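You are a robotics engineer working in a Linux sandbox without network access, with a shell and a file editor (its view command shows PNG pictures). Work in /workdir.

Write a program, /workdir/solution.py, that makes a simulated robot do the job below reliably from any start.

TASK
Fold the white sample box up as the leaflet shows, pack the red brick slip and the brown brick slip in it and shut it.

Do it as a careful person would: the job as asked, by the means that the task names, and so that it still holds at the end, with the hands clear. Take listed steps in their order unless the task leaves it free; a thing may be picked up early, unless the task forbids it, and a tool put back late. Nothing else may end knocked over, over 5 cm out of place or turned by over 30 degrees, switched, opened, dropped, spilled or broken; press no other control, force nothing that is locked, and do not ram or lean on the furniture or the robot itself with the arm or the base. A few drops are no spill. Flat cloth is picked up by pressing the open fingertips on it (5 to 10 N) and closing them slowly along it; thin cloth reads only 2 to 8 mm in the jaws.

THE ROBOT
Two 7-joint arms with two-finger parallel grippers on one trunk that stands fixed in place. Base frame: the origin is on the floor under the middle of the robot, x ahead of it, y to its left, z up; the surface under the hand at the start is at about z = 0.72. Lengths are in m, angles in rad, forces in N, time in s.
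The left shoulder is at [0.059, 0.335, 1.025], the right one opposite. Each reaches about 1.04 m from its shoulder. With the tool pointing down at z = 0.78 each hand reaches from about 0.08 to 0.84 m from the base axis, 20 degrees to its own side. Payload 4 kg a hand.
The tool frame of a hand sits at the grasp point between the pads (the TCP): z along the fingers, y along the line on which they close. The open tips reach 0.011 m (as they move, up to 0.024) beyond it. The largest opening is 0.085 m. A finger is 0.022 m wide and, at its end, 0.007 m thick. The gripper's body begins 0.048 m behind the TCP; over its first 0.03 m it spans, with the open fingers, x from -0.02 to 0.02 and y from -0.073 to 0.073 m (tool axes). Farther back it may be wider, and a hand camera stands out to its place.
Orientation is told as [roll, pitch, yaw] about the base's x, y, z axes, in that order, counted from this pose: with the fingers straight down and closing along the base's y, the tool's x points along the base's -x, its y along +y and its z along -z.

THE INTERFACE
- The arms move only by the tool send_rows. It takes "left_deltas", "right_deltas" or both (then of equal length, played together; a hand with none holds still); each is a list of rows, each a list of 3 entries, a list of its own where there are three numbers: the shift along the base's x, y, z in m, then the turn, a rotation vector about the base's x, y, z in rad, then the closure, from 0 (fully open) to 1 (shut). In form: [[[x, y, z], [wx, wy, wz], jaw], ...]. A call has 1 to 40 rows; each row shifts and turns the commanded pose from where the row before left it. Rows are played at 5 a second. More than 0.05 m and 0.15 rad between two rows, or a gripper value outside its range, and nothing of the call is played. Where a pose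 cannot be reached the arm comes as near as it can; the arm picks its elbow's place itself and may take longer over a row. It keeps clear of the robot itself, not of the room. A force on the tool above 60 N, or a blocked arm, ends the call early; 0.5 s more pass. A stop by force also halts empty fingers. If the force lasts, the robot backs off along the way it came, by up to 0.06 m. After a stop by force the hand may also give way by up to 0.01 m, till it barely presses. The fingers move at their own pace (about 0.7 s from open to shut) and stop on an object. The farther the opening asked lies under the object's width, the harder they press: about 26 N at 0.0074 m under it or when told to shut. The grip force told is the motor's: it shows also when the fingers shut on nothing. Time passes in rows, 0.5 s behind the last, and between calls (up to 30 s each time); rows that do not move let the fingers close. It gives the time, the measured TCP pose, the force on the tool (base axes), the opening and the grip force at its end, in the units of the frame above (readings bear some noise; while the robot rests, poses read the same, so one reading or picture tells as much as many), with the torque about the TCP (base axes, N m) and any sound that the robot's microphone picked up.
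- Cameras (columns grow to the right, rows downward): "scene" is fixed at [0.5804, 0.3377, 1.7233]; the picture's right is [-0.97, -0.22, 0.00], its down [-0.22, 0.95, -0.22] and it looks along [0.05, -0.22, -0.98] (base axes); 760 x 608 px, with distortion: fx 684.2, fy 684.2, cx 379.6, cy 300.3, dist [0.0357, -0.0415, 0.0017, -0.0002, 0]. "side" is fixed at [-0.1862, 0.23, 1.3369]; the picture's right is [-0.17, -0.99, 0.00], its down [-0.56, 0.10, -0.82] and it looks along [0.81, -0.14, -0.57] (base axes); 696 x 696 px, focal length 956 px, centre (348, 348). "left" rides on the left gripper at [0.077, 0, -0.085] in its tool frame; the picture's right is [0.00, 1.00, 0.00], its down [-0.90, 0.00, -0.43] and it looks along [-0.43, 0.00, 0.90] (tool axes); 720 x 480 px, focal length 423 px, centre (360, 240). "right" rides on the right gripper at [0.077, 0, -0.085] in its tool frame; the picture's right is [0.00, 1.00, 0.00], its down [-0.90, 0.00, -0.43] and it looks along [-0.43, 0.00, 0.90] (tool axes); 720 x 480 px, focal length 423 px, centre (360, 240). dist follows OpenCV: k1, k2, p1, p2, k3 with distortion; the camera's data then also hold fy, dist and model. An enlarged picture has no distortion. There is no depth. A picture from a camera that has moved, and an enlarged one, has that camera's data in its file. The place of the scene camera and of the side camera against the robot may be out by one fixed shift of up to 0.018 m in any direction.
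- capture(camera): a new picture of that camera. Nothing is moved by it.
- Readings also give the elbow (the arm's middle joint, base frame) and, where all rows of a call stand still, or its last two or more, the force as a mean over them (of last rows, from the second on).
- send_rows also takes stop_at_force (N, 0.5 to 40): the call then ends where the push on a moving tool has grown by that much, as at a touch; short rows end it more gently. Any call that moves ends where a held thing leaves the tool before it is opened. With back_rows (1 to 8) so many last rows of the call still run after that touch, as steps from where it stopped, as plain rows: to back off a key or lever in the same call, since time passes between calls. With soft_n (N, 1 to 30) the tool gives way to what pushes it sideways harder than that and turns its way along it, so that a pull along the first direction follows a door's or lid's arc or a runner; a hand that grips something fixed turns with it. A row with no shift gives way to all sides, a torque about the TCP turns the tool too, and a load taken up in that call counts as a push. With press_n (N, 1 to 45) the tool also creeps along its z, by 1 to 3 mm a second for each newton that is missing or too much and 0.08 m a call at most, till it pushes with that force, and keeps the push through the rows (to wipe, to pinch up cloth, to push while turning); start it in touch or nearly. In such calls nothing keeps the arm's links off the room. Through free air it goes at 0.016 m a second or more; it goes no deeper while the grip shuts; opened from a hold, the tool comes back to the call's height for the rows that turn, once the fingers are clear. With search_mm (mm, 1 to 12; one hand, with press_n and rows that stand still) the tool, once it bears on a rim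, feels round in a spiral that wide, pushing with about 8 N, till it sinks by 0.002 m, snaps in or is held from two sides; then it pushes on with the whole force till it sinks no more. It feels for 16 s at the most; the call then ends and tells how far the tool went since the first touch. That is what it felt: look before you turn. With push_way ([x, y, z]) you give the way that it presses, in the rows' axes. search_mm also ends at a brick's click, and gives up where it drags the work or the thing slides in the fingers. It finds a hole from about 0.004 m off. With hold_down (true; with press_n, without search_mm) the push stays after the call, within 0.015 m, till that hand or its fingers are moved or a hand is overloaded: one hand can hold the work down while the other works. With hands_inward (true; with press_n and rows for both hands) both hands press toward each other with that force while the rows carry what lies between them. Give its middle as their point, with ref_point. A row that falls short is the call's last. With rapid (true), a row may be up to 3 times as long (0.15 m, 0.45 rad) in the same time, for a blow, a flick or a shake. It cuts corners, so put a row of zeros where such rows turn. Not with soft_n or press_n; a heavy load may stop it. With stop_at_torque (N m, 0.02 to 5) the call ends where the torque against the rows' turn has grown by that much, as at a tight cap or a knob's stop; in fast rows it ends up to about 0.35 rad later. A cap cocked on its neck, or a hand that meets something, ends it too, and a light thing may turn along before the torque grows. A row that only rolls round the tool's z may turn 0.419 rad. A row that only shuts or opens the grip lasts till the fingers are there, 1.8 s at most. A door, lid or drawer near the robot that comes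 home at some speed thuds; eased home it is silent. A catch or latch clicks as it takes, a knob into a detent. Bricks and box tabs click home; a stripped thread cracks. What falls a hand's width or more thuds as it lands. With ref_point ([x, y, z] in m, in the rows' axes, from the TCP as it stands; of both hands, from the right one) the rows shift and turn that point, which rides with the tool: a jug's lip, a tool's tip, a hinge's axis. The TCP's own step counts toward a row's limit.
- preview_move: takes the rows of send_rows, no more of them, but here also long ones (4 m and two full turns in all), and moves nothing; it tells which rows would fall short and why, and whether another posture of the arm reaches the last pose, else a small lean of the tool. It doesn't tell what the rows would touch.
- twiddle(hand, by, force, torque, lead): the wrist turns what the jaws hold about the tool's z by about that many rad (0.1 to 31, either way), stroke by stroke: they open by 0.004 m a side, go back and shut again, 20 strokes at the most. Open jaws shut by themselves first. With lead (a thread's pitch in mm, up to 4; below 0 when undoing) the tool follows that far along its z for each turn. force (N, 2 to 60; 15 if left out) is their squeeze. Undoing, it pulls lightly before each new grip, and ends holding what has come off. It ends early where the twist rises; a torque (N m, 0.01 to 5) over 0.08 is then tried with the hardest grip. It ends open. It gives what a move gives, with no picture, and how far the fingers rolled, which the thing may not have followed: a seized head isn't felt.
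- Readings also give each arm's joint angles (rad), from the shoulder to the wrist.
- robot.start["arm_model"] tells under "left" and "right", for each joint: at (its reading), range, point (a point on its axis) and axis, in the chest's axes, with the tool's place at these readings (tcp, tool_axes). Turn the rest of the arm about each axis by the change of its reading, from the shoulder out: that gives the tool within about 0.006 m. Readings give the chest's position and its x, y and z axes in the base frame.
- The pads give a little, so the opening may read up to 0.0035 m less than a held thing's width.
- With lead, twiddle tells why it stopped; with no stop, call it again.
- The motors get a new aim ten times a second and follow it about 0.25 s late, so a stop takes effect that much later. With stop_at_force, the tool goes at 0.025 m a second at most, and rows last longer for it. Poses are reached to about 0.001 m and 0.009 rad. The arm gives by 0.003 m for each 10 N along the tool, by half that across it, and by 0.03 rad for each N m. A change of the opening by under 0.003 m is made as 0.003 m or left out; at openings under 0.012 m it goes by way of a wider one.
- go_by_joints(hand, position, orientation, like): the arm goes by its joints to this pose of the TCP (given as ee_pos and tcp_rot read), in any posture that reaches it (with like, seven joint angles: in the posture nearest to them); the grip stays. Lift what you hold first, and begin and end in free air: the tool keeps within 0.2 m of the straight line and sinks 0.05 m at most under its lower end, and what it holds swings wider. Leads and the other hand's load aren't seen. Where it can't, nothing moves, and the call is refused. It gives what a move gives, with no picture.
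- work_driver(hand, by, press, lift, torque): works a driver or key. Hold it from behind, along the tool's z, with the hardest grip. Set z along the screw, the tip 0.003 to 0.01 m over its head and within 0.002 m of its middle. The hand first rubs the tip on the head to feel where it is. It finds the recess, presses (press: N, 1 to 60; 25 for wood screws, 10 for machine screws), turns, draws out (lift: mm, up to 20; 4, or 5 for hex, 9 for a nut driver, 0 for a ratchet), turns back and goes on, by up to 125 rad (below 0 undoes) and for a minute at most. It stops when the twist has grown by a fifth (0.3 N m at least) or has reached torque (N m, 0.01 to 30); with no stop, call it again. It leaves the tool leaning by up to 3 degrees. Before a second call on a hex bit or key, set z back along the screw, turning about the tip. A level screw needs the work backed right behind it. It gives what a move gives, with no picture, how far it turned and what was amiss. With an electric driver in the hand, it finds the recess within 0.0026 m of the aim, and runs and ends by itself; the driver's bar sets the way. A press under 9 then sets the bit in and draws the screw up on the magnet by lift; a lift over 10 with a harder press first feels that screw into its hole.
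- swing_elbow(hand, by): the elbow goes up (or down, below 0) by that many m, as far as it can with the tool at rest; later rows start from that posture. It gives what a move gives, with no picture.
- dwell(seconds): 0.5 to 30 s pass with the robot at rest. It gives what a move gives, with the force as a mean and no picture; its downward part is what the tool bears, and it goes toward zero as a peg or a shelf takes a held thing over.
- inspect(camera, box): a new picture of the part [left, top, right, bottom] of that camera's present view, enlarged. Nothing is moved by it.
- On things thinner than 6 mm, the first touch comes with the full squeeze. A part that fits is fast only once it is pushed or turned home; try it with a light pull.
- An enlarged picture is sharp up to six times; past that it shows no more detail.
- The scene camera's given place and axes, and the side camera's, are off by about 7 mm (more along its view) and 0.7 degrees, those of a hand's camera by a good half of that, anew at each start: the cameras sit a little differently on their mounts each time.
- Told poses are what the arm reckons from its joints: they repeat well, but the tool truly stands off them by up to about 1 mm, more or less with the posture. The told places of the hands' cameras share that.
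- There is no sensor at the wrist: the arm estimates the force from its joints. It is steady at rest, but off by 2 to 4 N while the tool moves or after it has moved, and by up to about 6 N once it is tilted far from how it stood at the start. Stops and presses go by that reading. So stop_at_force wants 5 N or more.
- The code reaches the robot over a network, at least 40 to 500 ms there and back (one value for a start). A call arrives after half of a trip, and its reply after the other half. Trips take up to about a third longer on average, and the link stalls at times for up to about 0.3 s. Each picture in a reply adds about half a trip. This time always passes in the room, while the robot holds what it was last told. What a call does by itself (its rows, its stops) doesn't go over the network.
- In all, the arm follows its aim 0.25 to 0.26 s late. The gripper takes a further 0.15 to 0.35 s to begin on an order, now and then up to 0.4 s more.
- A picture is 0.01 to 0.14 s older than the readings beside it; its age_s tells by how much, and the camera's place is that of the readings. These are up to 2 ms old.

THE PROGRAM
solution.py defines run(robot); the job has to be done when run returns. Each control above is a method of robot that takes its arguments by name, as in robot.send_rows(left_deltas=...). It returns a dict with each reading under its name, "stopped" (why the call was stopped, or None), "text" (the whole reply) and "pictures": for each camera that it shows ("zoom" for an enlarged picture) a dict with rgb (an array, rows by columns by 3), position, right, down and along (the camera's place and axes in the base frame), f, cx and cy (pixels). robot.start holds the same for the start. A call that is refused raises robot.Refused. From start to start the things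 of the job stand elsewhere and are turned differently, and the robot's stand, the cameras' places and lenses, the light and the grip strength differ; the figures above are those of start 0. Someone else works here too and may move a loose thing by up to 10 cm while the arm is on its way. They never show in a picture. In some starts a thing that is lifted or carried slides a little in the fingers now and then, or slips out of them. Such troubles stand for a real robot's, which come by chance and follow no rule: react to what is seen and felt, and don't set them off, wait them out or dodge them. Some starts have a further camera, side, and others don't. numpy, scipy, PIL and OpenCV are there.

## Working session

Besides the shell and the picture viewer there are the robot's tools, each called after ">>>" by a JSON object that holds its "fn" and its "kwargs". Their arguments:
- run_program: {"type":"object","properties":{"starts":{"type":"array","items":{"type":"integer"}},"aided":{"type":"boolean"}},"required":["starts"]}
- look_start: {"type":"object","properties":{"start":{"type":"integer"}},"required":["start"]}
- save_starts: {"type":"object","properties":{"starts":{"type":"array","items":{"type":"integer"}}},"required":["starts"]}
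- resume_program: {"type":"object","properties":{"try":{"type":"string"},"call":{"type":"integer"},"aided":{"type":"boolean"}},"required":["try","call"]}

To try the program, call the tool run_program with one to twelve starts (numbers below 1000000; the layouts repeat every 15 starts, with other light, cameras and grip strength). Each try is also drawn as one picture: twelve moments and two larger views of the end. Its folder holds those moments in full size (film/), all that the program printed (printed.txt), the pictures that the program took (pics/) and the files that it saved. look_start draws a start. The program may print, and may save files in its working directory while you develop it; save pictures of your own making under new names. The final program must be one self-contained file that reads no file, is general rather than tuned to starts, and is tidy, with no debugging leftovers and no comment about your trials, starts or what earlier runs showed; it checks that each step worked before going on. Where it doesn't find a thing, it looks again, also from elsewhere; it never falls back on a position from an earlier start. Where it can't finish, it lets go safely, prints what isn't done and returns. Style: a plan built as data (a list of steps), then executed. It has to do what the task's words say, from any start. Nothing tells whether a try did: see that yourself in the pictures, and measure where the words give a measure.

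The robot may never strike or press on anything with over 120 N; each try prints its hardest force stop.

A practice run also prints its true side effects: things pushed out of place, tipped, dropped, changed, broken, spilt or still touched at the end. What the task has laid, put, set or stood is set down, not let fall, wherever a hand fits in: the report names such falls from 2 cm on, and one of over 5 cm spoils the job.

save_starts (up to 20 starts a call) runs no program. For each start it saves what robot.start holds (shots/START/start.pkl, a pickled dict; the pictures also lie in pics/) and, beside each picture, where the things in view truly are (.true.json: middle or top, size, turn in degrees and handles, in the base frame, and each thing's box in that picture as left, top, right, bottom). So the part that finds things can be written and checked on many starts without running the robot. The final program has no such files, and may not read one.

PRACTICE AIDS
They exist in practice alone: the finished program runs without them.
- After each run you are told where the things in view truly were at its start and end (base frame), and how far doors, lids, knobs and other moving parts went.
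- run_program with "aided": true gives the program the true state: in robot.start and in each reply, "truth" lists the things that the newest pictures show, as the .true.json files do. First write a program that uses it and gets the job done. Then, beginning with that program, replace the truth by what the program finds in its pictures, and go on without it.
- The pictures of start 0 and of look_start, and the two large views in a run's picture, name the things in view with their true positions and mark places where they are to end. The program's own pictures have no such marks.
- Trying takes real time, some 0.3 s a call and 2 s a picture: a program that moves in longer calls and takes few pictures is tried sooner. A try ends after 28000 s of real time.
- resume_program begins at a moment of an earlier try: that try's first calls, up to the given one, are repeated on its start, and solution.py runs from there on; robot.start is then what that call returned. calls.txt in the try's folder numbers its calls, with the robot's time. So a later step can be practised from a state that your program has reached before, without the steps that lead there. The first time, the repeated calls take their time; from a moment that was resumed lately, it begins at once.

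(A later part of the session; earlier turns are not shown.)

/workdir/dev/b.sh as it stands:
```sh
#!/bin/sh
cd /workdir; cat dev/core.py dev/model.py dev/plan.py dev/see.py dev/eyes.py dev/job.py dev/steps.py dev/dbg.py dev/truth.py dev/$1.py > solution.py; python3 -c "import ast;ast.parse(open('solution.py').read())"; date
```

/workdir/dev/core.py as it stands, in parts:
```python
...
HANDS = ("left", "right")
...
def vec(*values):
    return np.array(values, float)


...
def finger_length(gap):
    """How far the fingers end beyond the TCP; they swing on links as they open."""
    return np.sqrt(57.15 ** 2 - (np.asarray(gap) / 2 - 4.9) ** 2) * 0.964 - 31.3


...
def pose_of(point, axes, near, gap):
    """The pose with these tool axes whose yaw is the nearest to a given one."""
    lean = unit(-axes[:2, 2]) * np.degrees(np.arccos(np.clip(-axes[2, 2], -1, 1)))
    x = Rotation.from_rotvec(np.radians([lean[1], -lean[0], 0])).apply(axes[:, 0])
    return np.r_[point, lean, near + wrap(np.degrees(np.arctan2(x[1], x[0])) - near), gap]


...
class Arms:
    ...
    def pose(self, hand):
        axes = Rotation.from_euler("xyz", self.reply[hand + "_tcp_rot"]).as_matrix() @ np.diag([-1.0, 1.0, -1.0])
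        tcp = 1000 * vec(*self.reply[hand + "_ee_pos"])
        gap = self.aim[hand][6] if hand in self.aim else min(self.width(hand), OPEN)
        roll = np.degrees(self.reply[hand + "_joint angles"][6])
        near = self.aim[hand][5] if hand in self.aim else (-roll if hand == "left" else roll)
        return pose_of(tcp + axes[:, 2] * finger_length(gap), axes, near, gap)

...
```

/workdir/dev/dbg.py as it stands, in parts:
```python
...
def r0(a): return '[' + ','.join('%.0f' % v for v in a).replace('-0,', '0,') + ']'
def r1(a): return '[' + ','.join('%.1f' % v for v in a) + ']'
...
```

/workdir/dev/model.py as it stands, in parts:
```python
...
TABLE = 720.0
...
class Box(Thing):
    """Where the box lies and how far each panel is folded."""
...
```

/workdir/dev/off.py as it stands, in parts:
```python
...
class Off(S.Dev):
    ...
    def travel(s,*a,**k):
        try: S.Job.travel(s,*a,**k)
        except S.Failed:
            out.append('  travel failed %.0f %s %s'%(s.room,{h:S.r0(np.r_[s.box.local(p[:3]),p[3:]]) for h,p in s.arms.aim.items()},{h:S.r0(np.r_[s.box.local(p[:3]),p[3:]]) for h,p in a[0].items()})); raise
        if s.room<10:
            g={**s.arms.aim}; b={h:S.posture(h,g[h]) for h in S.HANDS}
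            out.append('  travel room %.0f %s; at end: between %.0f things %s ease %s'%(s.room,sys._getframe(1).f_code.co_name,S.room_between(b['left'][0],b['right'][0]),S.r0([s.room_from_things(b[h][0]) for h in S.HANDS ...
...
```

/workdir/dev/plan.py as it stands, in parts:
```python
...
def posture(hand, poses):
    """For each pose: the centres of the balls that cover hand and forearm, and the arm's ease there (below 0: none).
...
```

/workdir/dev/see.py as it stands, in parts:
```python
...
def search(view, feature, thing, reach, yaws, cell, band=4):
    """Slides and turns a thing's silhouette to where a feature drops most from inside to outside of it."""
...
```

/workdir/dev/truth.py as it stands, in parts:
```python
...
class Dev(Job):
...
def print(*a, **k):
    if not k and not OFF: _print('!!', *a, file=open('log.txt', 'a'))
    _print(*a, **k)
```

```bash
cd /workdir; cat > dev/el.py <<'E'
import numpy as np,glob,sys
for f in sorted(glob.glob('runs/06[34]*/joints.txt')):
    J=np.loadtxt(f); L,R=J[:,:16],J[:,16:]
    i=R[:,14].argmin(); k=L[:,14].argmax()
    print(f[5:17],'R elbow min y',(R[i,13:16]*1000).round(),'tcp',(R[i,:3]*1000).round(),'j',np.degrees(R[i,6:13]).round(),'n<-420:',(R[:,14]<-.42).sum(),'| L max y',round(L[k,14]*1000), 'min elbow z',round(R[:,15].min()*1000),round(L[:,15].min()*1000))
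J=np.loadtxt('runs/064_start103/joints.txt'); R=J[:,16:]
for r in R[-9:]: print((r[:3]*1000).round(),np.degrees(r[3:6]).round(),np.degrees(r[6:13]).round(),(r[13:]*1000).round())
E
python3 dev/el.py; ls runs/064_start69/pics | head -30; grep -h "set_down:1431" runs/064*/log.txt | cut -c1-120
```

```text
063_start1/j R elbow min y [ 198. -425. 1411.] tcp [ 490. -330. 1034.] j [-32.  24. -47.  87.  18.  77. 114.] n<-420: 1 | L max y 510 min elbow z 1201 1183
063_start2/j R elbow min y [ 192. -393. 1419.] tcp [ 490. -331. 1033.] j [-23.  21. -32.  87.  11.  76. 120.] n<-420: 0 | L max y 392 min elbow z 1194 1173
063_start8/j R elbow min y [ 197. -419. 1412.] tcp [ 490. -330. 1034.] j [-31.  23. -45.  87.  17.  77. 115.] n<-420: 0 | L max y 456 min elbow z 1163 1148
064_start103 R elbow min y [ 212. -428. 1405.] tcp [ 471. -261. 1034.] j [-30.  26. -59.  89.  23.  78. 112.] n<-420: 2 | L max y 445 min elbow z 1195 1166
064_start18/ R elbow min y [ 356. -437. 1304.] tcp [ 438. -130.  781.] j [-19.  49. -30. 118. -38.  23. -90.] n<-420: 5 | L max y 447 min elbow z 1172 1218
064_start35/ R elbow min y [ 191. -381. 1422.] tcp [ 490. -330. 1034.] j [-19.  20. -27.  87.   9.  75. 122.] n<-420: 0 | L max y 415 min elbow z 1171 1180
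064_start52/ R elbow min y [ 191. -381. 1422.] tcp [ 490. -330. 1034.] j [-19.  20. -26.  87.   9.  76. 122.] n<-420: 0 | L max y 480 min elbow z 1138 1164
064_start69/ R elbow min y [ 191. -392. 1420.] tcp [ 490. -330. 1033.] j [-23.  21. -32.  87.  11.  76. 120.] n<-420: 0 | L max y 488 min elbow z 1183 1162
064_start86/ R elbow min y [ 197. -425. 1411.] tcp [ 490. -330. 1034.] j [-32.  24. -47.  87.  18.  77. 114.] n<-420: 2 | L max y 434 min elbow z 1202 1164
[329.  32. 785.] [ 0. -6. -1.] [ 28.  48. -46. 108.  57.  47.  72.] [ 339. -193. 1308.]
[258.  34. 846.] [ 0. -6. -1.] [ 31.  39. -52. 111.  49.  52.  69.] [ 290. -201. 1352.]
[259.  34. 846.] [ 0. -6. -1.] [ 31.  40. -52. 111.  49.  52.  69.] [ 291. -201. 1352.]
[259.  34. 846.] [ 0. -6. -1.] [ 31.  40. -52. 111.  49.  52.  69.] [ 291. -201. 1352.]
[259.  34. 846.] [ 0. -6. -1.] [ 31.  40. -52. 111.  49.  52.  69.] [ 291. -201. 1352.]
[414. -52. 954.] [0. 0. 0.] [  0.  39. -65.  92.  37.  73. 109.] [ 322. -338. 1354.]
[ 471. -261. 1034.] [ -0.  -0. -37.] [-30.  26. -59.  89.  23.  78. 112.] [ 212. -427. 1405.]
[ 471. -261. 1034.] [ -0.  -0. -37.] [-30.  26. -59.  89.  23.  78. 112.] [ 212. -428. 1405.]
[414. -51. 953.] [ 0.  0. -0.] [  2.  38. -61.  92.  34.  71. 111.] [ 312. -332. 1362.]
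000_left.json
000_left.png
000_right.json
000_right.png
000_scene.json
000_scene.png
000_side.json
000_side.png
002_scene.json
002_scene.png
005_left.json
005_left.png
006_right.json
006_right.png
009_left.json
009_left.png
010_right.json
010_right.png
012_left.json
012_left.png
013_right.json
013_right.png
017_left.json
017_left.png
025_left.json
025_left.png
026_right.json
026_right.png
029_scene.json
029_scene.png
 #19 t=42 set_down:1431 l[114,-210,1] F[1,-1,1] w50 r[390,-48,291] F[0,1,0] w0  
 #137 t=350 set_down:1431 l[-29,5,3] F[0,-1,1] w50 r[390,-54,290] F[1,1,1] w0  
 #158 t=390 set_down:1431 l[-505,-175,300] F[1,-1,-0] w0 r[29,5,15] F[0,0,0] w50  
 #19 t=38 set_down:1431 l[-6,-259,1] F[-1,0,2] w50 r[309,-264,290] F[0,0,0] w0  
 #28 t=55 set_down:1431 l[-483,182,300] F[-2,-1,0] w0 r[196,-164,1] F[1,2,-1] w50  
 #174 t=394 set_down:1431 l[-477,179,300] F[-1,0,1] w0 r[-31,5,10] F[1,0,1] w50  
 #195 t=430 set_down:1431 l[-474,166,300] F[-2,0,1] w0 r[31,4,10] F[0,0,-1] w50  X=536
 #19 t=35 set_down:1431 l[-392,129,301] F[2,0,1] w0 r[33,-261,2] F[0,-1,1] w50  
 #146 t=307 set_down:1431 l[-29,4,4] F[0,0,2] w50 r[418,-294,289] F[0,-3,2] w0  
 #167 t=342 set_down:1431 l[30,5,3] F[0,0,1] w50 r[425,-289,290] F[-1,0,1] w0  
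 #19 t=36 set_down:1431 l[-142,-191,1] F[0,1,-1] w50 r[62,-461,290] F[0,0,-1] w0  
 #133 t=278 set_down:1431 l[-29,6,4] F[-2,0,-1] w50 r[66,-463,290] F[1,1,-1] w0  
 #154 t=311 set_down:1431 l[30,6,14] F[-2,-1,-4] w50 r[70,-463,291] F[0,0,0] w0  
 #30 t=64 set_down:1431 l[-447,244,300] F[-1,2,-1] w0 r[109,-209,0] F[2,1,2] w50  
 #158 t=380 set_down:1431 l[-30,5,4] F[-2,0,-0] w50 r[217,-389,290] F[0,0,0] w0  
 #179 t=418 set_down:1431 l[31,5,2] F[-1,1,1] w50 r[223,-386,290] F[0,1,0] w0  
 #19 t=34 set_down:1431 l[-431,29,299] F[2,0,-1] w0 r[123,-212,0] F[1,-2,0] w50  
 #156 t=334 set_down:1431 l[-30,5,3] F[1,-1,-0] w50 r[429,-271,291] F[0,-2,2] w0  
 #177 t=373 set_down:1431 l[31,6,15] F[0,0,0] w50 r[425,-360,179] F[-1,0,2] w0  
```

View /workdir/runs/064_start103/film.png

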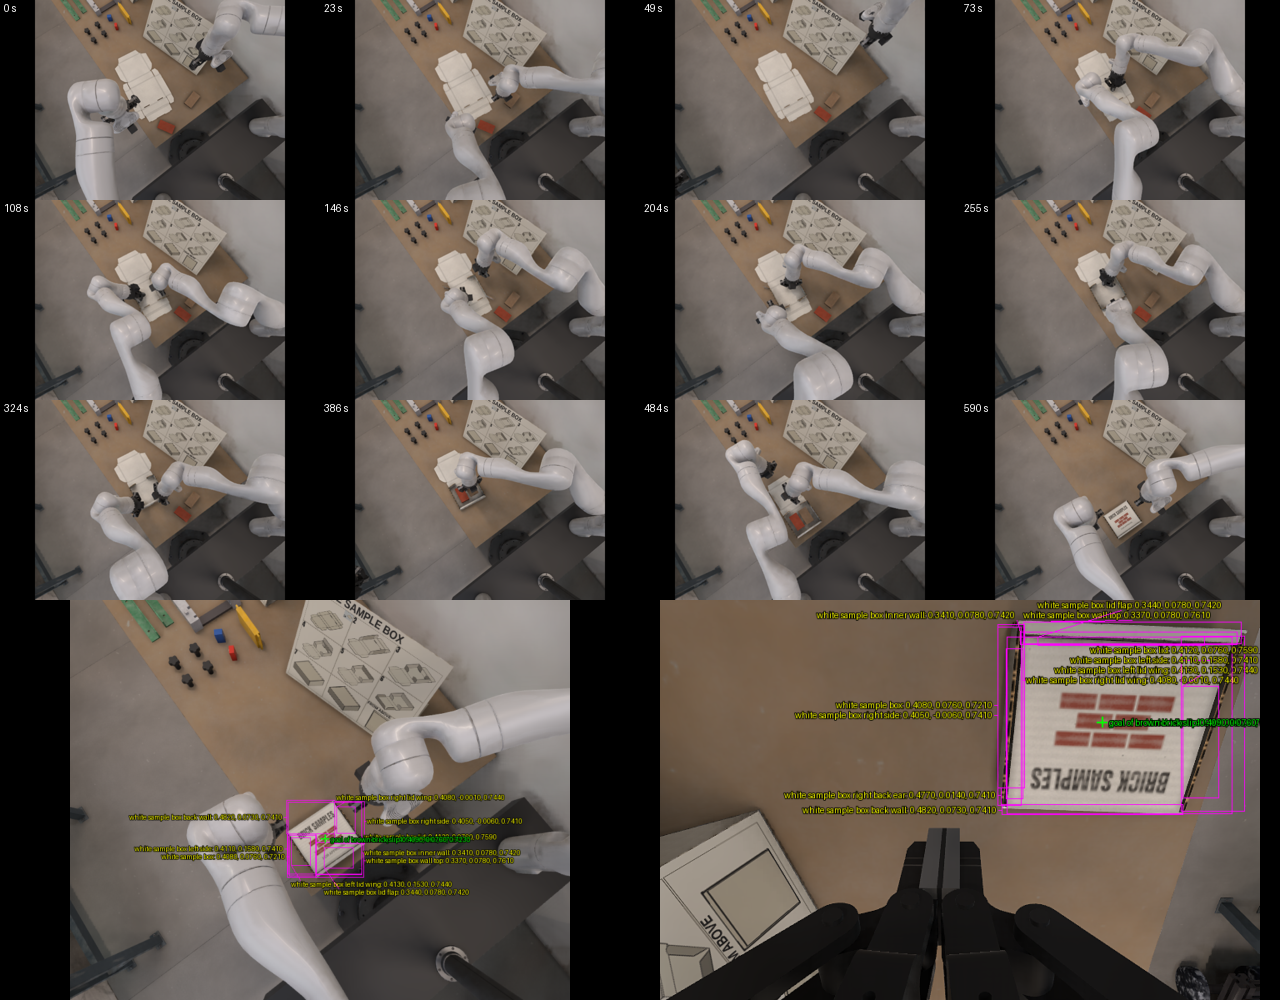

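```bash
cd /workdir; for s in 103 52 86 18; do awk '/== pack the brown/{f=1} /== bring/{f=0} f' runs/064_start$s/log.txt | grep -v "locate look" | cut -c1-190 | tail -9; done; grep -h "has_moved" runs/064*/log.txt | awk '{print $5,$7,$9}' | sort -k3 -n | tail -12 | tr '\n' ';'; for s in 18 35 52 69 86 103; do grep -E "^==|LOOK" runs/064_start$s/log.txt | grep -A1 -E "push the|pack the brown" | grep LOOK | grep -oE "(red|brown)\[.*"; done
```

```text
 #153 t=381 fetch:1420 l[-505,-175,300] F[0,0,-1] w0 r[213,-166,1] F[-2,1,-0] w50  
 #154 t=385 fetch:1423 l[-506,-175,300] F[1,-1,-1] w0 r[29,5,54] F[-1,-1,-2] w50  
 ~ locate has_moved good 215 bad 39 shift 1.5
 #157 t=388 set_down:1430 l[-505,-175,300] F[1,-1,-1] w0 r[29,5,16] F[-1,1,0] w50  
  [158] stopped in row 3 (right hand): the force on the tool changed by as much as was asked; the commanded pose now lies on the row's line, as far along as the tool got
 #158 t=390 set_down:1431 l[-505,-175,300] F[1,-1,-0] w0 r[29,5,15] F[0,0,0] w50  
 #159 t=393 set_down:1434 l[-505,-175,300] F[1,-1,-0] w0 r[29,5,68] F[0,0,-1] w57  
 #160 t=396 travel:920 l[-119,-59,210] F[1,0,-0] w0 r[131,-28,210] F[-1,-1,0] w0 room 116 
LOOK t=396 box[590,56,-98] err[-0.6,-0.3] 0.7 wt=83-61 iw=96+11 red[-36,6] e2 brown[28,5] e3
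 #149 t=304 fetch:1420 l[18,-249,2] F[-2,1,1] w50 r[69,-463,291] F[0,-1,-0] w0  
 #150 t=308 fetch:1423 l[30,6,51] F[0,-1,-2] w50 r[69,-463,291] F[0,0,0] w0  
 ~ locate has_moved good 148 bad 50 shift 0.7
 #153 t=310 set_down:1430 l[29,5,15] F[-1,1,-4] w50 r[70,-463,291] F[0,0,0] w0  
  [154] stopped in row 2 (left hand): the force on the tool changed by as much as was asked; the commanded pose now lies on the row's line, as far along as the tool got
 #154 t=311 set_down:1431 l[30,6,14] F[-2,-1,-4] w50 r[70,-463,291] F[0,0,0] w0  
 #155 t=313 set_down:1434 l[30,5,68] F[1,0,-2] w56 r[69,-463,291] F[0,0,0] w0  
 #156 t=316 travel:920 l[-154,97,210] F[-1,-1,-2] w0 r[-18,-123,210] F[2,0,-2] w0 room 73 
LOOK t=316 box[567,132,-19] err[0.5,0.6] 0.8 wt=90-25 iw=89+11 red[-32,6] e3 brown[30,9] e4
 #172 t=364 fetch:1420 l[314,-181,2] F[1,0,2] w50 r[425,-360,179] F[-1,0,2] w0  
 #173 t=370 fetch:1423 l[31,6,51] F[2,2,-3] w50 r[425,-360,179] F[-1,0,2] w0  
 ~ locate has_moved good 198 bad 48 shift 2.9
 #176 t=371 set_down:1430 l[31,5,16] F[1,0,-1] w50 r[425,-360,179] F[-1,0,2] w0  
  [177] stopped in row 3 (left hand): the force on the tool changed by as much as was asked; the commanded pose now lies on the row's line, as far along as the tool got
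 #177 t=373 set_down:1431 l[31,6,15] F[0,0,0] w50 r[425,-360,179] F[-1,0,2] w0  
 #178 t=375 set_down:1434 l[31,5,68] F[1,0,-1] w56 r[425,-360,179] F[-1,0,2] w0  
 #179 t=378 travel:920 l[-89,143,210] F[0,0,-1] w0 r[96,-83,210] F[0,-2,1] w0 room 54 
LOOK t=378 box[585,170,-70] err[-1.6,2.0] -0.3 wt=86-13 red[-34,4] e3 brown[30,2] e4
 #190 t=423 fetch:1420 l[-474,166,300] F[-2,0,1] w0 r[229,-131,0] F[1,1,-0] w50  
 #191 t=426 fetch:1423 l[-474,166,300] F[-2,0,1] w0 r[30,4,49] F[0,1,-0] w50  
 ~ locate has_moved good 163 bad 33 shift 1.6
 #194 t=428 set_down:1430 l[-474,166,300] F[-2,0,1] w0 r[31,4,15] F[1,1,0] w50  
  [195] stopped in row 4 (right hand): the force on the tool changed by as much as was asked; the commanded pose now lies on the row's line, as far along as the tool got
 #195 t=430 set_down:1431 l[-474,166,300] F[-2,0,1] w0 r[31,4,10] F[0,0,-1] w50  X=536
 #196 t=432 set_down:1434 l[-474,167,300] F[-2,0,1] w0 r[31,4,65] F[1,1,-1] w56  Y=82
 #197 t=436 travel:920 l[-76,151,211] F[-2,-1,-0] w0 r[112,-39,210] F[0,1,1] w0 room 116 
LOOK t=436 box[536,82,-64] err[-0.1,-0.2] -0.4 wt=85-15 red[-37,2] e3 brown[32,5] e3
74 23 1.9;150 53 2.2;172 32 2.2;225 22 2.2;133 16 2.4;143 27 2.5;272 25 2.5;68 14 2.5;203 81 2.8;198 48 2.9;191 22 3.5;151 38 4.0;brown[229,-129] e2 red[-33,2] e3
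red[-37,2] e3 brown[32,5] e3
brown[263,-96] e4 red[-31,7] e2
red[-34,4] e2 brown[34,4] e5
brown[20,-250] e1 red[-33,6] e3
red[-32,6] e3 brown[30,9] e4
brown[117,-218] e2 red[-35,-0] e1
red[-36,0] e2 brown[32,2] e1
brown[312,-182] e2 red[-34,4] e4
red[-34,4] e3 brown[30,2] e4
brown[214,-164] e4 red[-34,6] e4
red[-36,6] e2 brown[28,5] e3
```

```bash
cd /workdir; python3 - <<'E'
import numpy as np,re
np.set_printoptions(linewidth=200,suppress=True)
J=np.loadtxt('runs/064_start18/joints.txt')
calls=[l for l in open('runs/064_start18/calls.txt') if 'send_rows' in l]
print(calls[0], len(calls), len(J))
for l,r in zip(calls,J):
    n=int(re.search(r'\d+',l).group())
    if 56<=n<=62 or 70<=n<=71: print(n,*[f"{(a[:3]*1000).round()} {np.degrees(a[6:13]).round()} {(a[13:]*1000).round()} |" for a in (r[:16],r[16:])])
E
ls runs/064_start18/film; grep -h "  share" runs/06[34]*/log.txt | awk '{print $NF}' | sort -n | uniq -c | head -12 | tr '\n' ';'; grep -h "  share" runs/06[34]*/log.txt | awk '$NF<30' | head -20
```

```text
1 3.3 s send_rows
 189 189
56 [529.  86. 838.] [  57.   43.   47.  101.  -48.   45. -107.] [ 225.   92. 1330.] | [673.   2. 868.] [ 31.  56.   6.  49.  -6.  67. -86.] [ 364. -156. 1258.] |
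59 [530.  85. 761.] [ 52.  50.  39. 103. -57.  35. -99.] [ 266.   82. 1295.] | [673.   2. 791.] [ 31.  61.   6.  54.  -6.  57. -85.] [ 379. -147. 1229.] |
60 [528.  85. 748.] [ 50.  49.  34. 106. -62.  29. -93.] [ 273.   90. 1297.] | [673.   0. 756.] [ 30.  64.   6.  54.  -7.  54. -84.] [ 389. -145. 1210.] |
61 [520.  88. 748.] [ 50.  49.  35. 106. -60.  30. -95.] [ 270.   87. 1297.] | [665.  56. 759.] [ 35.  66.   7.  48.  -7.  57. -89.] [ 379. -114. 1194.] |
62 [519.  87. 818.] [  55.   43.   43.  105.  -51.   39. -104.] [ 229.   97. 1331.] | [666.  54. 829.] [ 35.  61.   8.  45.  -7.  65. -90.] [ 366. -122. 1225.] |
70 [513.  89. 747.] [ 41.  47.  26. 107. -58.  30. -63.] [ 298.  132. 1310.] | [676.  33. 757.] [ 28.  67.   4.  48. -14.  58. -83.] [ 402. -150. 1192.] |
71 [513.  89. 747.] [ 41.  47.  26. 107. -58.  30. -63.] [ 298.  132. 1310.] | [618.  39. 756.] [ 32.  60.   4.  65. -15.  48. -84.] [ 372. -144. 1237.] |
00_0s.png
01_26s.png
02_52s.png
03_77s.png
04_107s.png
05_143s.png
06_197s.png
07_256s.png
08_324s.png
09_390s.png
10_477s.png
11_594s.png
      1 17;      1 20;      1 21;      4 22;      3 23;      2 26;      1 28;      2 29;      1 30;      1 31;      1 32;      4 33;  share right [126,190,2] [0,-1,-72] hold [-25,170,8] [0,22,60] room 22
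  share right [126,190,2] [-10,-15,-39] hold [-25,190,5] [-6,10,60] room 17
  share right [126,190,2] [3,-1,-92] hold [-25,170,8] [0,22,60] room 28
  share right [117,65,11] [-7,-4,-60] hold [-25,-20,6] [-10,6,120] room 21
  share right [117,65,11] [-3,-11,-63] hold [-25,-20,6] [-6,10,90] room 29
  share right [126,190,2] [-5,-8,-40] hold [-25,190,8] [0,22,60] room 26
  share left [117,65,11] [10,14,118] hold [-25,-20,5] [-6,-10,-60] room 26
  share right [126,190,2] [-17,-12,-57] hold [-25,190,5] [0,12,30] room 20
  share right [30,-70,18] [11,-4,-18] hold [-60,-69,46] [-11,10,-78] room 22
  share right [126,190,2] [-18,-15,-53] hold [-25,190,5] [0,12,30] room 22
  share left [-20,251,7] [-2,-2,-53] hold [28,-7,28] [0,-22,-60] room 23
  share right [140,0,2] [-10,-11,133] hold [-25,0,10] [0,32,120] room 23
  share left [116,66,11] [-5,6,-47] hold [-25,-20,8] [-19,-11,180] room 29
  share right [126,190,2] [-18,-11,-60] hold [-25,190,5] [0,12,30] room 22
  share left [-20,251,7] [-2,-2,-55] hold [29,-9,28] [0,-22,-60] room 23
```

```bash
cd /workdir; cat > dev/el2.py <<'E'
import sys; sys.path.insert(0,'.'); import solution as S, numpy as np, glob, re
from scipy.spatial.transform import Rotation as Ro
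np.set_printoptions(linewidth=220,suppress=True)
def dev(h,a):
    ax=Ro.from_euler('xyz',a[3:6]).as_matrix()@np.diag([-1.,1,-1]); p=S.pose_of(a[:3]*1000+ax[:,2]*S.finger_length(0),ax,0,0)
    e=S.posture(h,p)[0][-1]; d=a[13:]*1000-e
    return np.linalg.norm(d)*np.sign(d[1])
for f in sorted(glob.glob(sys.argv[1]+'/joints.txt'))[:int(sys.argv[2])]:
    J=np.loadtxt(f)
    for h,A in (('left',J[:,:16]),('right',J[:,16:])):
        d=np.array([dev(h,a) for a in A]); print(f[5:18],h[0],' '.join('%d'%round(v/10) for v in d[::4]))
E
python3 dev/el2.py "runs/064*" 4; grep -l swing_elbow runs/*/calls.txt | head
```

```text
064_start103/ l 2 -3 -2 -6 -12 -12 -8 -8 -10 -8 -8 -9 -8 -8 -10 -5 -4 -5 -4 -4 -6 -6 -5 -3 -3 -6 -6 -9 -5 -4 -7 -9 -9 -2 -2 -9 -11 -4 -3 -3 -6
064_start103/ r -8 0 0 0 -3 -3 7 7 5 5 -2 -2 0 6 4 2 2 2 7 11 1 3 4 4 2 1 -3 0 1 1 1 -3 -3 0 0 0 0 -12 -17 -16 -12
064_start18/j l 3 2 1 -2 -2 -13 -13 -12 -8 -8 -12 -10 -9 -13 -13 -6 -5 -12 -10 -10 -10 -13 -13 -7 -6 -7 -12 -12 -8 -12 -12 -11 -11 -11 -11 -11 -5 -5 -14 -14 -7 -8 -4 -1 -4 -10 -10 -8
064_start18/j r -9 -2 -2 -2 -2 -5 -5 -2 1 1 1 1 0 -8 -8 -12 -13 -13 -2 -3 -11 -6 -4 -7 -7 -7 -9 -8 -8 -5 -10 -10 -9 -10 -8 -7 -6 -6 -9 -10 -6 -6 -5 -13 -5 -12 -2 -3
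064_start35/j l -11 -1 -1 -8 -9 -9 -4 -5 -3 -5 -2 -6 -6 -6 -6 -3 -3 -3 -4 -4 -5 -4 -1 7 0 2 2 -3 1 7 2 2 -6 -6 -6 -1 -1 6 1 -2 -1 -2 -3
064_start35/j r -5 -1 5 -1 -2 1 5 5 4 5 6 3 3 3 3 -1 -1 -1 1 4 1 4 4 3 3 2 2 3 3 2 4 5 1 -2 6 8 8 -2 -2 5 -1 -2 -1
064_start52/j l 6 3 6 14 14 4 11 11 7 6 9 8 9 12 12 6 6 6 11 11 8 8 1 1 5 1 1 -1 5 4 -4 -4 1 1 3 7 4 -1 -1 1
064_start52/j r -5 5 5 1 -2 5 -9 -8 -7 -8 -10 -10 -10 -9 -9 -3 -3 -3 -1 2 2 4 4 4 4 4 3 6 4 5 2 0 9 9 6 0 6 6 -2 -11
runs/057_start4/calls.txt
runs/058_start2/calls.txt
```

```bash
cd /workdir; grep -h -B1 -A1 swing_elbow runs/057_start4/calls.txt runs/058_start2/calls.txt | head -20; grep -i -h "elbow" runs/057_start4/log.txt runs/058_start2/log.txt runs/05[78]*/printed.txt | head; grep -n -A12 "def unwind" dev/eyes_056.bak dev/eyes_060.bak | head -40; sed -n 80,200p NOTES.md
```

```text
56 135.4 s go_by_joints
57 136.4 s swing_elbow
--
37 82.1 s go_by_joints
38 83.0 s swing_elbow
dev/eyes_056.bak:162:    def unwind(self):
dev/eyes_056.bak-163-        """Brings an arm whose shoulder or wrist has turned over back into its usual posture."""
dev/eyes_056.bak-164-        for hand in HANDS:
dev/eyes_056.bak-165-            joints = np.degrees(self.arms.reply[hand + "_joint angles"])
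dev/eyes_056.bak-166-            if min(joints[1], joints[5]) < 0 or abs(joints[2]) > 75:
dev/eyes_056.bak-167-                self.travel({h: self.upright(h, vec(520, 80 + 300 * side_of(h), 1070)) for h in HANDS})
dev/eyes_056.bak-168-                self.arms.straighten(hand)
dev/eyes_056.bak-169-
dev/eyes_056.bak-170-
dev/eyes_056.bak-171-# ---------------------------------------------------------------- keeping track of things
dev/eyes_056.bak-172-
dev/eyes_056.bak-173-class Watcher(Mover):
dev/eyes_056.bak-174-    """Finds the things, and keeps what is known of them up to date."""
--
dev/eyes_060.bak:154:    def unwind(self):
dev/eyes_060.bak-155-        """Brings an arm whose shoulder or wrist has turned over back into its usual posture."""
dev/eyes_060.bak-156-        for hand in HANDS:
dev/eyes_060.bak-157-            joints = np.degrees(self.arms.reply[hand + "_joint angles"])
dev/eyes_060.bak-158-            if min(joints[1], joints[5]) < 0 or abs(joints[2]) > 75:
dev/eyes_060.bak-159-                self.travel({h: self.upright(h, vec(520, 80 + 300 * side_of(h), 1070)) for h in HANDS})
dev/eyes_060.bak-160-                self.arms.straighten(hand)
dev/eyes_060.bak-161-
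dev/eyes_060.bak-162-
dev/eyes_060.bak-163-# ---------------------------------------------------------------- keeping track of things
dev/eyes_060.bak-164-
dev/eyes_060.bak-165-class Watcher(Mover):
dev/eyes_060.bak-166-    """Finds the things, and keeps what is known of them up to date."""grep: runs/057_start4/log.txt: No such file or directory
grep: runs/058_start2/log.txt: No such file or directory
```

```bash
cd /workdir; cat > dev/e3.py <<'E'
def run(robot):
    J = Dev(robot); A = J.arms
    def show(t):
        print(t, '%.1f' % A.reply['time_s'], *['%s %s j%s e%s dev%s' % (h[0], r1(A.pose(h)[:6]), r0(np.degrees(A.reply[h + '_joint angles'])), r0(1000 * vec(*A.reply[h + '_elbow'])), r0(1000 * vec(*A.reply[h + '_elbow']) - posture(h, A.pose(h))[0][-1])) for h in HANDS])
    def swing(h, by):
        try: A.reply = J.robot.swing_elbow(hand=h, by=by); show('swing %s %.2f' % (h, by))
        except robot.Refused as e: print('refused', e)
    show('start')
    swing('right', 0.1); swing('right', 0.1)
    J.box = Box(vec(587, 51, TABLE), -97)
    J.travel({'left': vec(414, 200, 930, 0, 0, 0, 0), 'right': vec(414, -52, 930, 0, 0, 0, 0)}); show('over')
    swing('right', -0.06); swing('right', 0.1); swing('left', 0.1); swing('left', 0.1)
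    J.travel({'left': vec(414, 200, 930, 0, 0, 0, 0), 'right': vec(490, -330, 1010, 0, 0, 0, 0)}); show('wait')
    swing('right', 0.1)
E
dev/b.sh e3
```

```text
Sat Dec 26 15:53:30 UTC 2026
```

>>> {"fn": "run_program", "kwargs": {"starts": [103], "aided": true}}

```text
start 103: the program ran to its end; ended at 21 s after 9 calls; force stops 0; side effects: none; picture: runs/065_start103/film.png
truly, at the start (base frame, m): white sample box middle [0.587, 0.051, 0.721], turned -97.0 degrees; red brick slip middle [0.362, 0.084, 0.73], turned -149.0 degrees; white sample box inside top [0.589, 0.051, 0.723], turned -97.0 degrees; brown brick slip middle [0.397, -0.133, 0.73], turned -75.0 degrees; leaflet middle [0.73, -0.286, 0.853], turned -164.0 degrees; white sample box right front ear middle [0.48, -0.037, 0.721], turned to 0.0 degrees (shut 90.0, open 0.0); white sample box right side middle [0.574, -0.05, 0.721], turned to 0.0 degrees (shut 90.0, open 0.0); white sample box left front ear middle [0.506, 0.163, 0.721], turned to 0.0 degrees (shut 90.0, open 0.0); white sample box right back ear middle [0.666, -0.061, 0.721], turned to 0.0 degrees (shut 90.0, open 0.0); white sample box left side middle [0.6, 0.151, 0.721], turned to 0.0 degrees (shut 90.0, open 0.0); white sample box front wall middle [0.494, 0.063, 0.721], turned to -0.0 degrees (shut 90.0, open 0.0); white sample box wall top middle [0.471, 0.066, 0.721], turned to 0.0 degrees (shut 90.0, open 0.0); white sample box inner wall middle [0.449, 0.069, 0.721], turned to 0.0 degrees (shut 90.0, open 0.0); white sample box left back ear middle [0.692, 0.139, 0.721], turned to 0.0 degrees (shut 90.0, open 0.0); white sample box right lid wing middle [0.758, -0.064, 0.721], turned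 to 0.0 degrees (shut 90.0, open 0.0); white sample box back wall middle [0.68, 0.039, 0.721], turned to -0.0 degrees (shut 90.0, open 0.0)
truly, at the end (base frame, m): white sample box middle [0.587, 0.051, 0.721], turned -97.0 degrees; red brick slip middle [0.362, 0.084, 0.73], turned -149.0 degrees; white sample box inside top [0.589, 0.051, 0.723], turned -97.0 degrees; brown brick slip middle [0.397, -0.133, 0.73], turned -75.0 degrees; white sample box left front ear middle [0.506, 0.163, 0.721], turned to 0.0 degrees (shut 90.0, open 0.0); white sample box inner wall middle [0.449, 0.069, 0.721], turned to 0.0 degrees (shut 90.0, open 0.0); white sample box wall top middle [0.471, 0.066, 0.721], turned to 0.0 degrees (shut 90.0, open 0.0); white sample box front wall middle [0.494, 0.063, 0.721], turned to -0.0 degrees (shut 90.0, open 0.0); white sample box left side middle [0.6, 0.151, 0.721], turned to 0.0 degrees (shut 90.0, open 0.0); leaflet middle [0.73, -0.286, 0.853], turned -164.0 degrees; white sample box right front ear middle [0.48, -0.037, 0.721], turned to 0.0 degrees (shut 90.0, open 0.0); white sample box left back ear middle [0.692, 0.139, 0.721], turned to 0.0 degrees (shut 90.0, open 0.0); white sample box right side middle [0.574, -0.05, 0.721], turned to 0.0 degrees (shut 90.0, open 0.0); white sample box back wall middle [0.68, 0.039, 0.721], turned to -0.0 degrees (shut 90.0, open 0.0); white sample box right back ear middle [0.666, -0.061, 0.721], turned to 0.0 degrees (shut 90.0, open 0.0); white sample box left lid wing middle [0.782, 0.118, 0.721], turned to 0.0 degrees (shut 90.0, open 0.0)
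truly, parts that move: white sample box right front ear turns from 90 (shut) to 0 (open) degrees: 0 at the start, 0 to 0 on the way, 0 at the end; white sample box right side turns from 90 (shut) to 0 (open) degrees: 0 at the start, 0 to 0 on the way, 0 at the end; white sample box left front ear turns from 90 (shut) to 0 (open) degrees: 0 at the start, 0 to 0 on the way, 0 at the end; white sample box right back ear turns from 90 (shut) to 0 (open) degrees: 0 at the start, 0 to 0 on the way, 0 at the end; white sample box left side turns from 90 (shut) to 0 (open) degrees: 0 at the start, 0 to 0 on the way, 0 at the end; white sample box front wall turns from 90 (shut) to 0 (open) degrees: -0 at the start, -0 to -0 on the way, -0 at the end; white sample box wall top turns from 90 (shut) to 0 (open) degrees: 0 at the start, 0 to 0 on the way, 0 at the end; white sample box inner wall turns from 90 (shut) to 0 (open) degrees: 0 at the start, 0 to 0 on the way, 0 at the end
start 0.0 l [506.8,195.0,1042.5,-0.0,-0.0,-179.9] j[-5,26,-34,77,14,82,151] e[238,352,1406] dev[27,65,-9] r [501.8,-209.4,973.5,-0.1,-0.1,180.0] j[-16,32,-50,88,25,72,142] e[267,-399,1385] dev[46,-110,-26]
swing right 0.10 2.4 l [506.8,195.1,1042.5,-0.0,-0.0,-179.9] j[-5,26,-34,77,14,82,151] e[238,352,1406] dev[27,64,-9] r [501.8,-209.6,973.4,-0.1,-0.1,180.0] j[8,24,-10,89,4,68,161] e[227,-311,1410] dev[6,-22,-1]
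swing right 0.10 3.5 l [506.8,195.1,1042.6,-0.0,-0.0,-179.9] j[-5,26,-34,77,14,82,151] e[238,352,1406] dev[27,64,-9] r [501.8,-209.5,973.4,-0.1,-0.1,180.0] j[8,24,-10,89,4,68,161] e[227,-311,1410] dev[6,-22,-1]
over 9.2 l [414.7,198.7,929.9,-0.0,-0.0,0.1] j[19,16,-1,107,0,58,-21] e[168,298,1430] dev[2,4,0] r [413.4,-51.5,929.7,-0.1,-0.2,-0.0] j[56,25,26,94,-12,63,-27] e[166,-185,1405] dev[-29,41,-3]
swing right -0.06 12.0 l [414.8,198.8,929.8,0.1,-0.0,-0.0] j[19,16,-1,107,0,58,-20] e[168,298,1430] dev[1,4,0] r [413.5,-51.8,929.8,0.0,-0.1,0.1] j[81,39,72,95,-38,74,-2] e[112,-68,1350] dev[-84,158,-58]
swing right 0.10 14.7 l [414.8,198.8,930.0,-0.0,-0.0,-0.0] j[19,16,-1,107,0,58,-20] e[168,298,1430] dev[2,4,0] r [413.7,-51.6,930.0,0.0,-0.2,0.1] j[57,25,27,94,-13,63,-26] e[164,-182,1405] dev[-32,44,-3]
swing left 0.10 16.0 l [414.8,198.8,929.9,0.1,-0.0,-0.0] j[19,16,-1,107,0,58,-20] e[168,298,1430] dev[1,4,0] r [413.6,-51.7,929.9,0.0,-0.2,0.1] j[57,25,27,94,-13,63,-26] e[164,-182,1405] dev[-32,44,-3]
swing left 0.10 17.2 l [414.8,198.8,929.9,0.1,-0.0,-0.0] j[19,16,-1,107,0,58,-20] e[168,298,1430] dev[1,4,0] r [413.6,-51.7,929.9,0.0,-0.2,0.1] j[57,25,27,94,-13,63,-26] e[164,-182,1405] dev[-32,44,-3]
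wait 19.9 l [413.9,201.0,929.6,0.1,-0.0,-0.0] j[19,15,-1,107,0,58,-20] e[167,298,1431] dev[1,3,1] r [489.9,-330.0,1009.8,0.0,-0.2,0.1] j[23,19,33,89,-11,76,11] e[190,-281,1422] dev[3,53,-4]
swing right 0.10 21.1 l [413.9,201.0,929.7,0.1,-0.0,-0.0] j[19,15,-1,107,0,58,-20] e[167,299,1431] dev[1,4,1] r [489.8,-329.6,1009.7,-0.1,-0.2,0.1] j[24,19,33,89,-11,76,11] e[189,-281,1422] dev[3,53,-4]
```

```bash
cd /workdir; for s in 69 86 35 52; do awk '/== shut the lid/{f=1} f' runs/064_start$s/log.txt | grep -E "shut_lid|LOOK|share|==|locate look" | sed -E 's/ w0//g' | cut -c1-170; done
```

```text
== shut the lid (call 242)
  share left [30,258,16] [1,0,29] hold [-45,-74,45] [-32,1,205] room 43
 #249 t=582 shut_lid:1610 l[30,25,67] F[-2,3,10] r[-45,-75,44] F[-1,-4,20]  bw=90 lid=66 lf=64
 #250 t=584 shut_lid:1611 l[30,24,64] F[0,4,3] r[-45,-77,43] F[1,-5,19]  lid=69 lf=98
 #251 t=586 shut_lid:1612 l[30,16,53] F[-3,7,6] r[-45,-77,43] F[1,-5,19]  lid=80 lf=106
 #252 t=588 shut_lid:1617 l[30,13,50] F[0,2,1] r[-44,-146,104] F[1,0,0]  lbe=90 lid=83 lf=95
 #253 t=590 shut_lid:1619 l[29,-15,40] F[-1,3,3] r[-44,-146,103] F[1,0,0]  lid=91 lf=89
 #254 t=592 shut_lid:1620 l[29,-16,49] F[-2,0,-3] r[-44,-146,103] F[1,0,0]  rbe=89 bw=87 lf=87
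 #255 t=594 shut_lid:1621 l[29,-17,110] F[0,1,-3] r[-44,-146,103] F[1,0,0]  
 ~ locate look good 90 bad 59 shift 4.0
 ~ locate look good 125 bad 96 shift 9.0
 ~ locate look good 95 bad 59 shift 5.7
LOOK t=629 box[406,60,-61] err[-0.7,2.2] 0.3 lbe=89-5 bw=87+1 lid=92-2 lf=87+3 red[-35,1] e0 brown[34,2] e2
== shut the lid (call 240)
  share left [30,258,16] [1,1,34] hold [-45,-74,45] [-36,6,28] room 35
 #247 t=509 shut_lid:1610 l[30,26,67] F[-2,3,13] r[-45,-75,42] F[1,-5,17]  rbe=90 bw=90 lid=67 lf=60
 #248 t=511 shut_lid:1611 l[31,23,62] F[1,0,3] r[-46,-77,41] F[-2,-8,15]  lid=71 lf=98
 #249 t=513 shut_lid:1612 l[30,16,51] F[-1,4,6] r[-46,-77,41] F[-2,-8,15]  lid=82 lf=104
 #250 t=515 shut_lid:1617 l[30,13,48] F[0,2,1] r[-47,-147,101] F[-1,0,1]  lbe=90 lid=85 lf=93
 #251 t=517 shut_lid:1619 l[30,-15,39] F[1,2,4] r[-47,-147,101] F[-1,-1,1]  lid=92 lf=88
 #252 t=518 shut_lid:1620 l[30,-15,47] F[0,-2,0] r[-47,-147,101] F[-1,0,1]  bw=87 lf=86
 #253 t=519 shut_lid:1621 l[30,-16,107] F[0,0,-0] r[-47,-147,101] F[-1,0,1]  
 ~ locate look good 84 bad 80 shift 2.5
 ~ locate look good 78 bad 68 shift 10.9
 ~ locate look good 91 bad 28 shift 29.0
LOOK t=553 box[417,39,-56] err[1.1,-0.5] 0.2 rbe=89-3 wt=82-9 bw=87+0 lid=94-7 lf=86+4 red[-36,7] e3 brown[27,7] e2
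== shut the lid (call 230)
  share left [30,258,16] [1,1,32] hold [-45,-74,45] [-36,7,26] room 35
 #237 t=482 shut_lid:1610 l[30,25,65] F[-3,2,11] r[-45,-76,43] F[-1,-6,15]  rbe=90 bw=90 lid=68 lf=62
 #238 t=484 shut_lid:1611 l[30,24,63] F[-2,2,6] r[-45,-76,43] F[2,-7,15]  lf=94
 #239 t=485 shut_lid:1612 l[31,16,51] F[1,4,7] r[-45,-76,43] F[2,-7,15]  lid=82 lf=100
 #240 t=488 shut_lid:1617 l[30,14,49] F[1,1,2] r[-45,-147,103] F[1,-1,1]  lbe=90 lid=84 lf=94
 #241 t=490 shut_lid:1619 l[29,-14,40] F[1,3,4] r[-45,-147,103] F[1,-1,1]  lid=91 lf=89
 #242 t=491 shut_lid:1620 l[30,-13,48] F[1,0,-0] r[-45,-147,103] F[0,-1,1]  
 #243 t=493 shut_lid:1621 l[29,-14,108] F[1,0,-1] r[-45,-147,103] F[0,-1,1]  
 ~ locate look good 139 bad 94 shift 1.0
 ~ locate look good 138 bad 92 shift 8.4
 ~ locate look good 139 bad 91 shift 8.2
LOOK t=522 box[392,62,-58] err[1.8,1.5] -0.4 rbe=90-7 lbe=90-5 wt=82-8 bw=90+6 lid=92-7 lf=89+1 red[-35,5] e1 brown[33,5] e4
== shut the lid (call 217)
  share left [30,258,16] [1,1,36] hold [-45,-74,45] [-36,5,30] room 35
 #224 t=446 shut_lid:1610 l[30,25,66] F[-3,3,10] r[-45,-75,43] F[1,-4,13]  rbe=90 bw=90 lid=67 lf=61
 #225 t=447 shut_lid:1611 l[30,24,63] F[-1,1,5] r[-45,-77,42] F[1,-5,12]  lid=69 lf=94
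 #226 t=449 shut_lid:1612 l[30,15,51] F[-2,5,6] r[-45,-77,42] F[1,-4,12]  lid=82 lf=100
 #227 t=451 shut_lid:1617 l[30,13,48] F[-2,1,1] r[-45,-148,103] F[-2,0,-1]  lbe=90 lid=84 lf=94
 #228 t=453 shut_lid:1619 l[29,-14,39] F[0,2,2] r[-45,-148,103] F[-2,0,-1]  lid=92 lf=89
 #229 t=454 shut_lid:1620 l[29,-14,46] F[0,-1,-2] r[-45,-148,103] F[-2,0,-1]  
 #230 t=456 shut_lid:1621 l[29,-15,106] F[-2,0,-1] r[-45,-147,103] F[-2,0,-1]  
 ~ locate look good 101 bad 56 shift 3.3
LOOK t=460 box[405,92,-54] err[2.8,0.9] 0.1 rbe=90-4 lbe=90-6 wt=86-21 iw=93+7 bw=90+1 lid=92-3 lf=88+2 red[-33,4] e1 brown[25,6] e2
```

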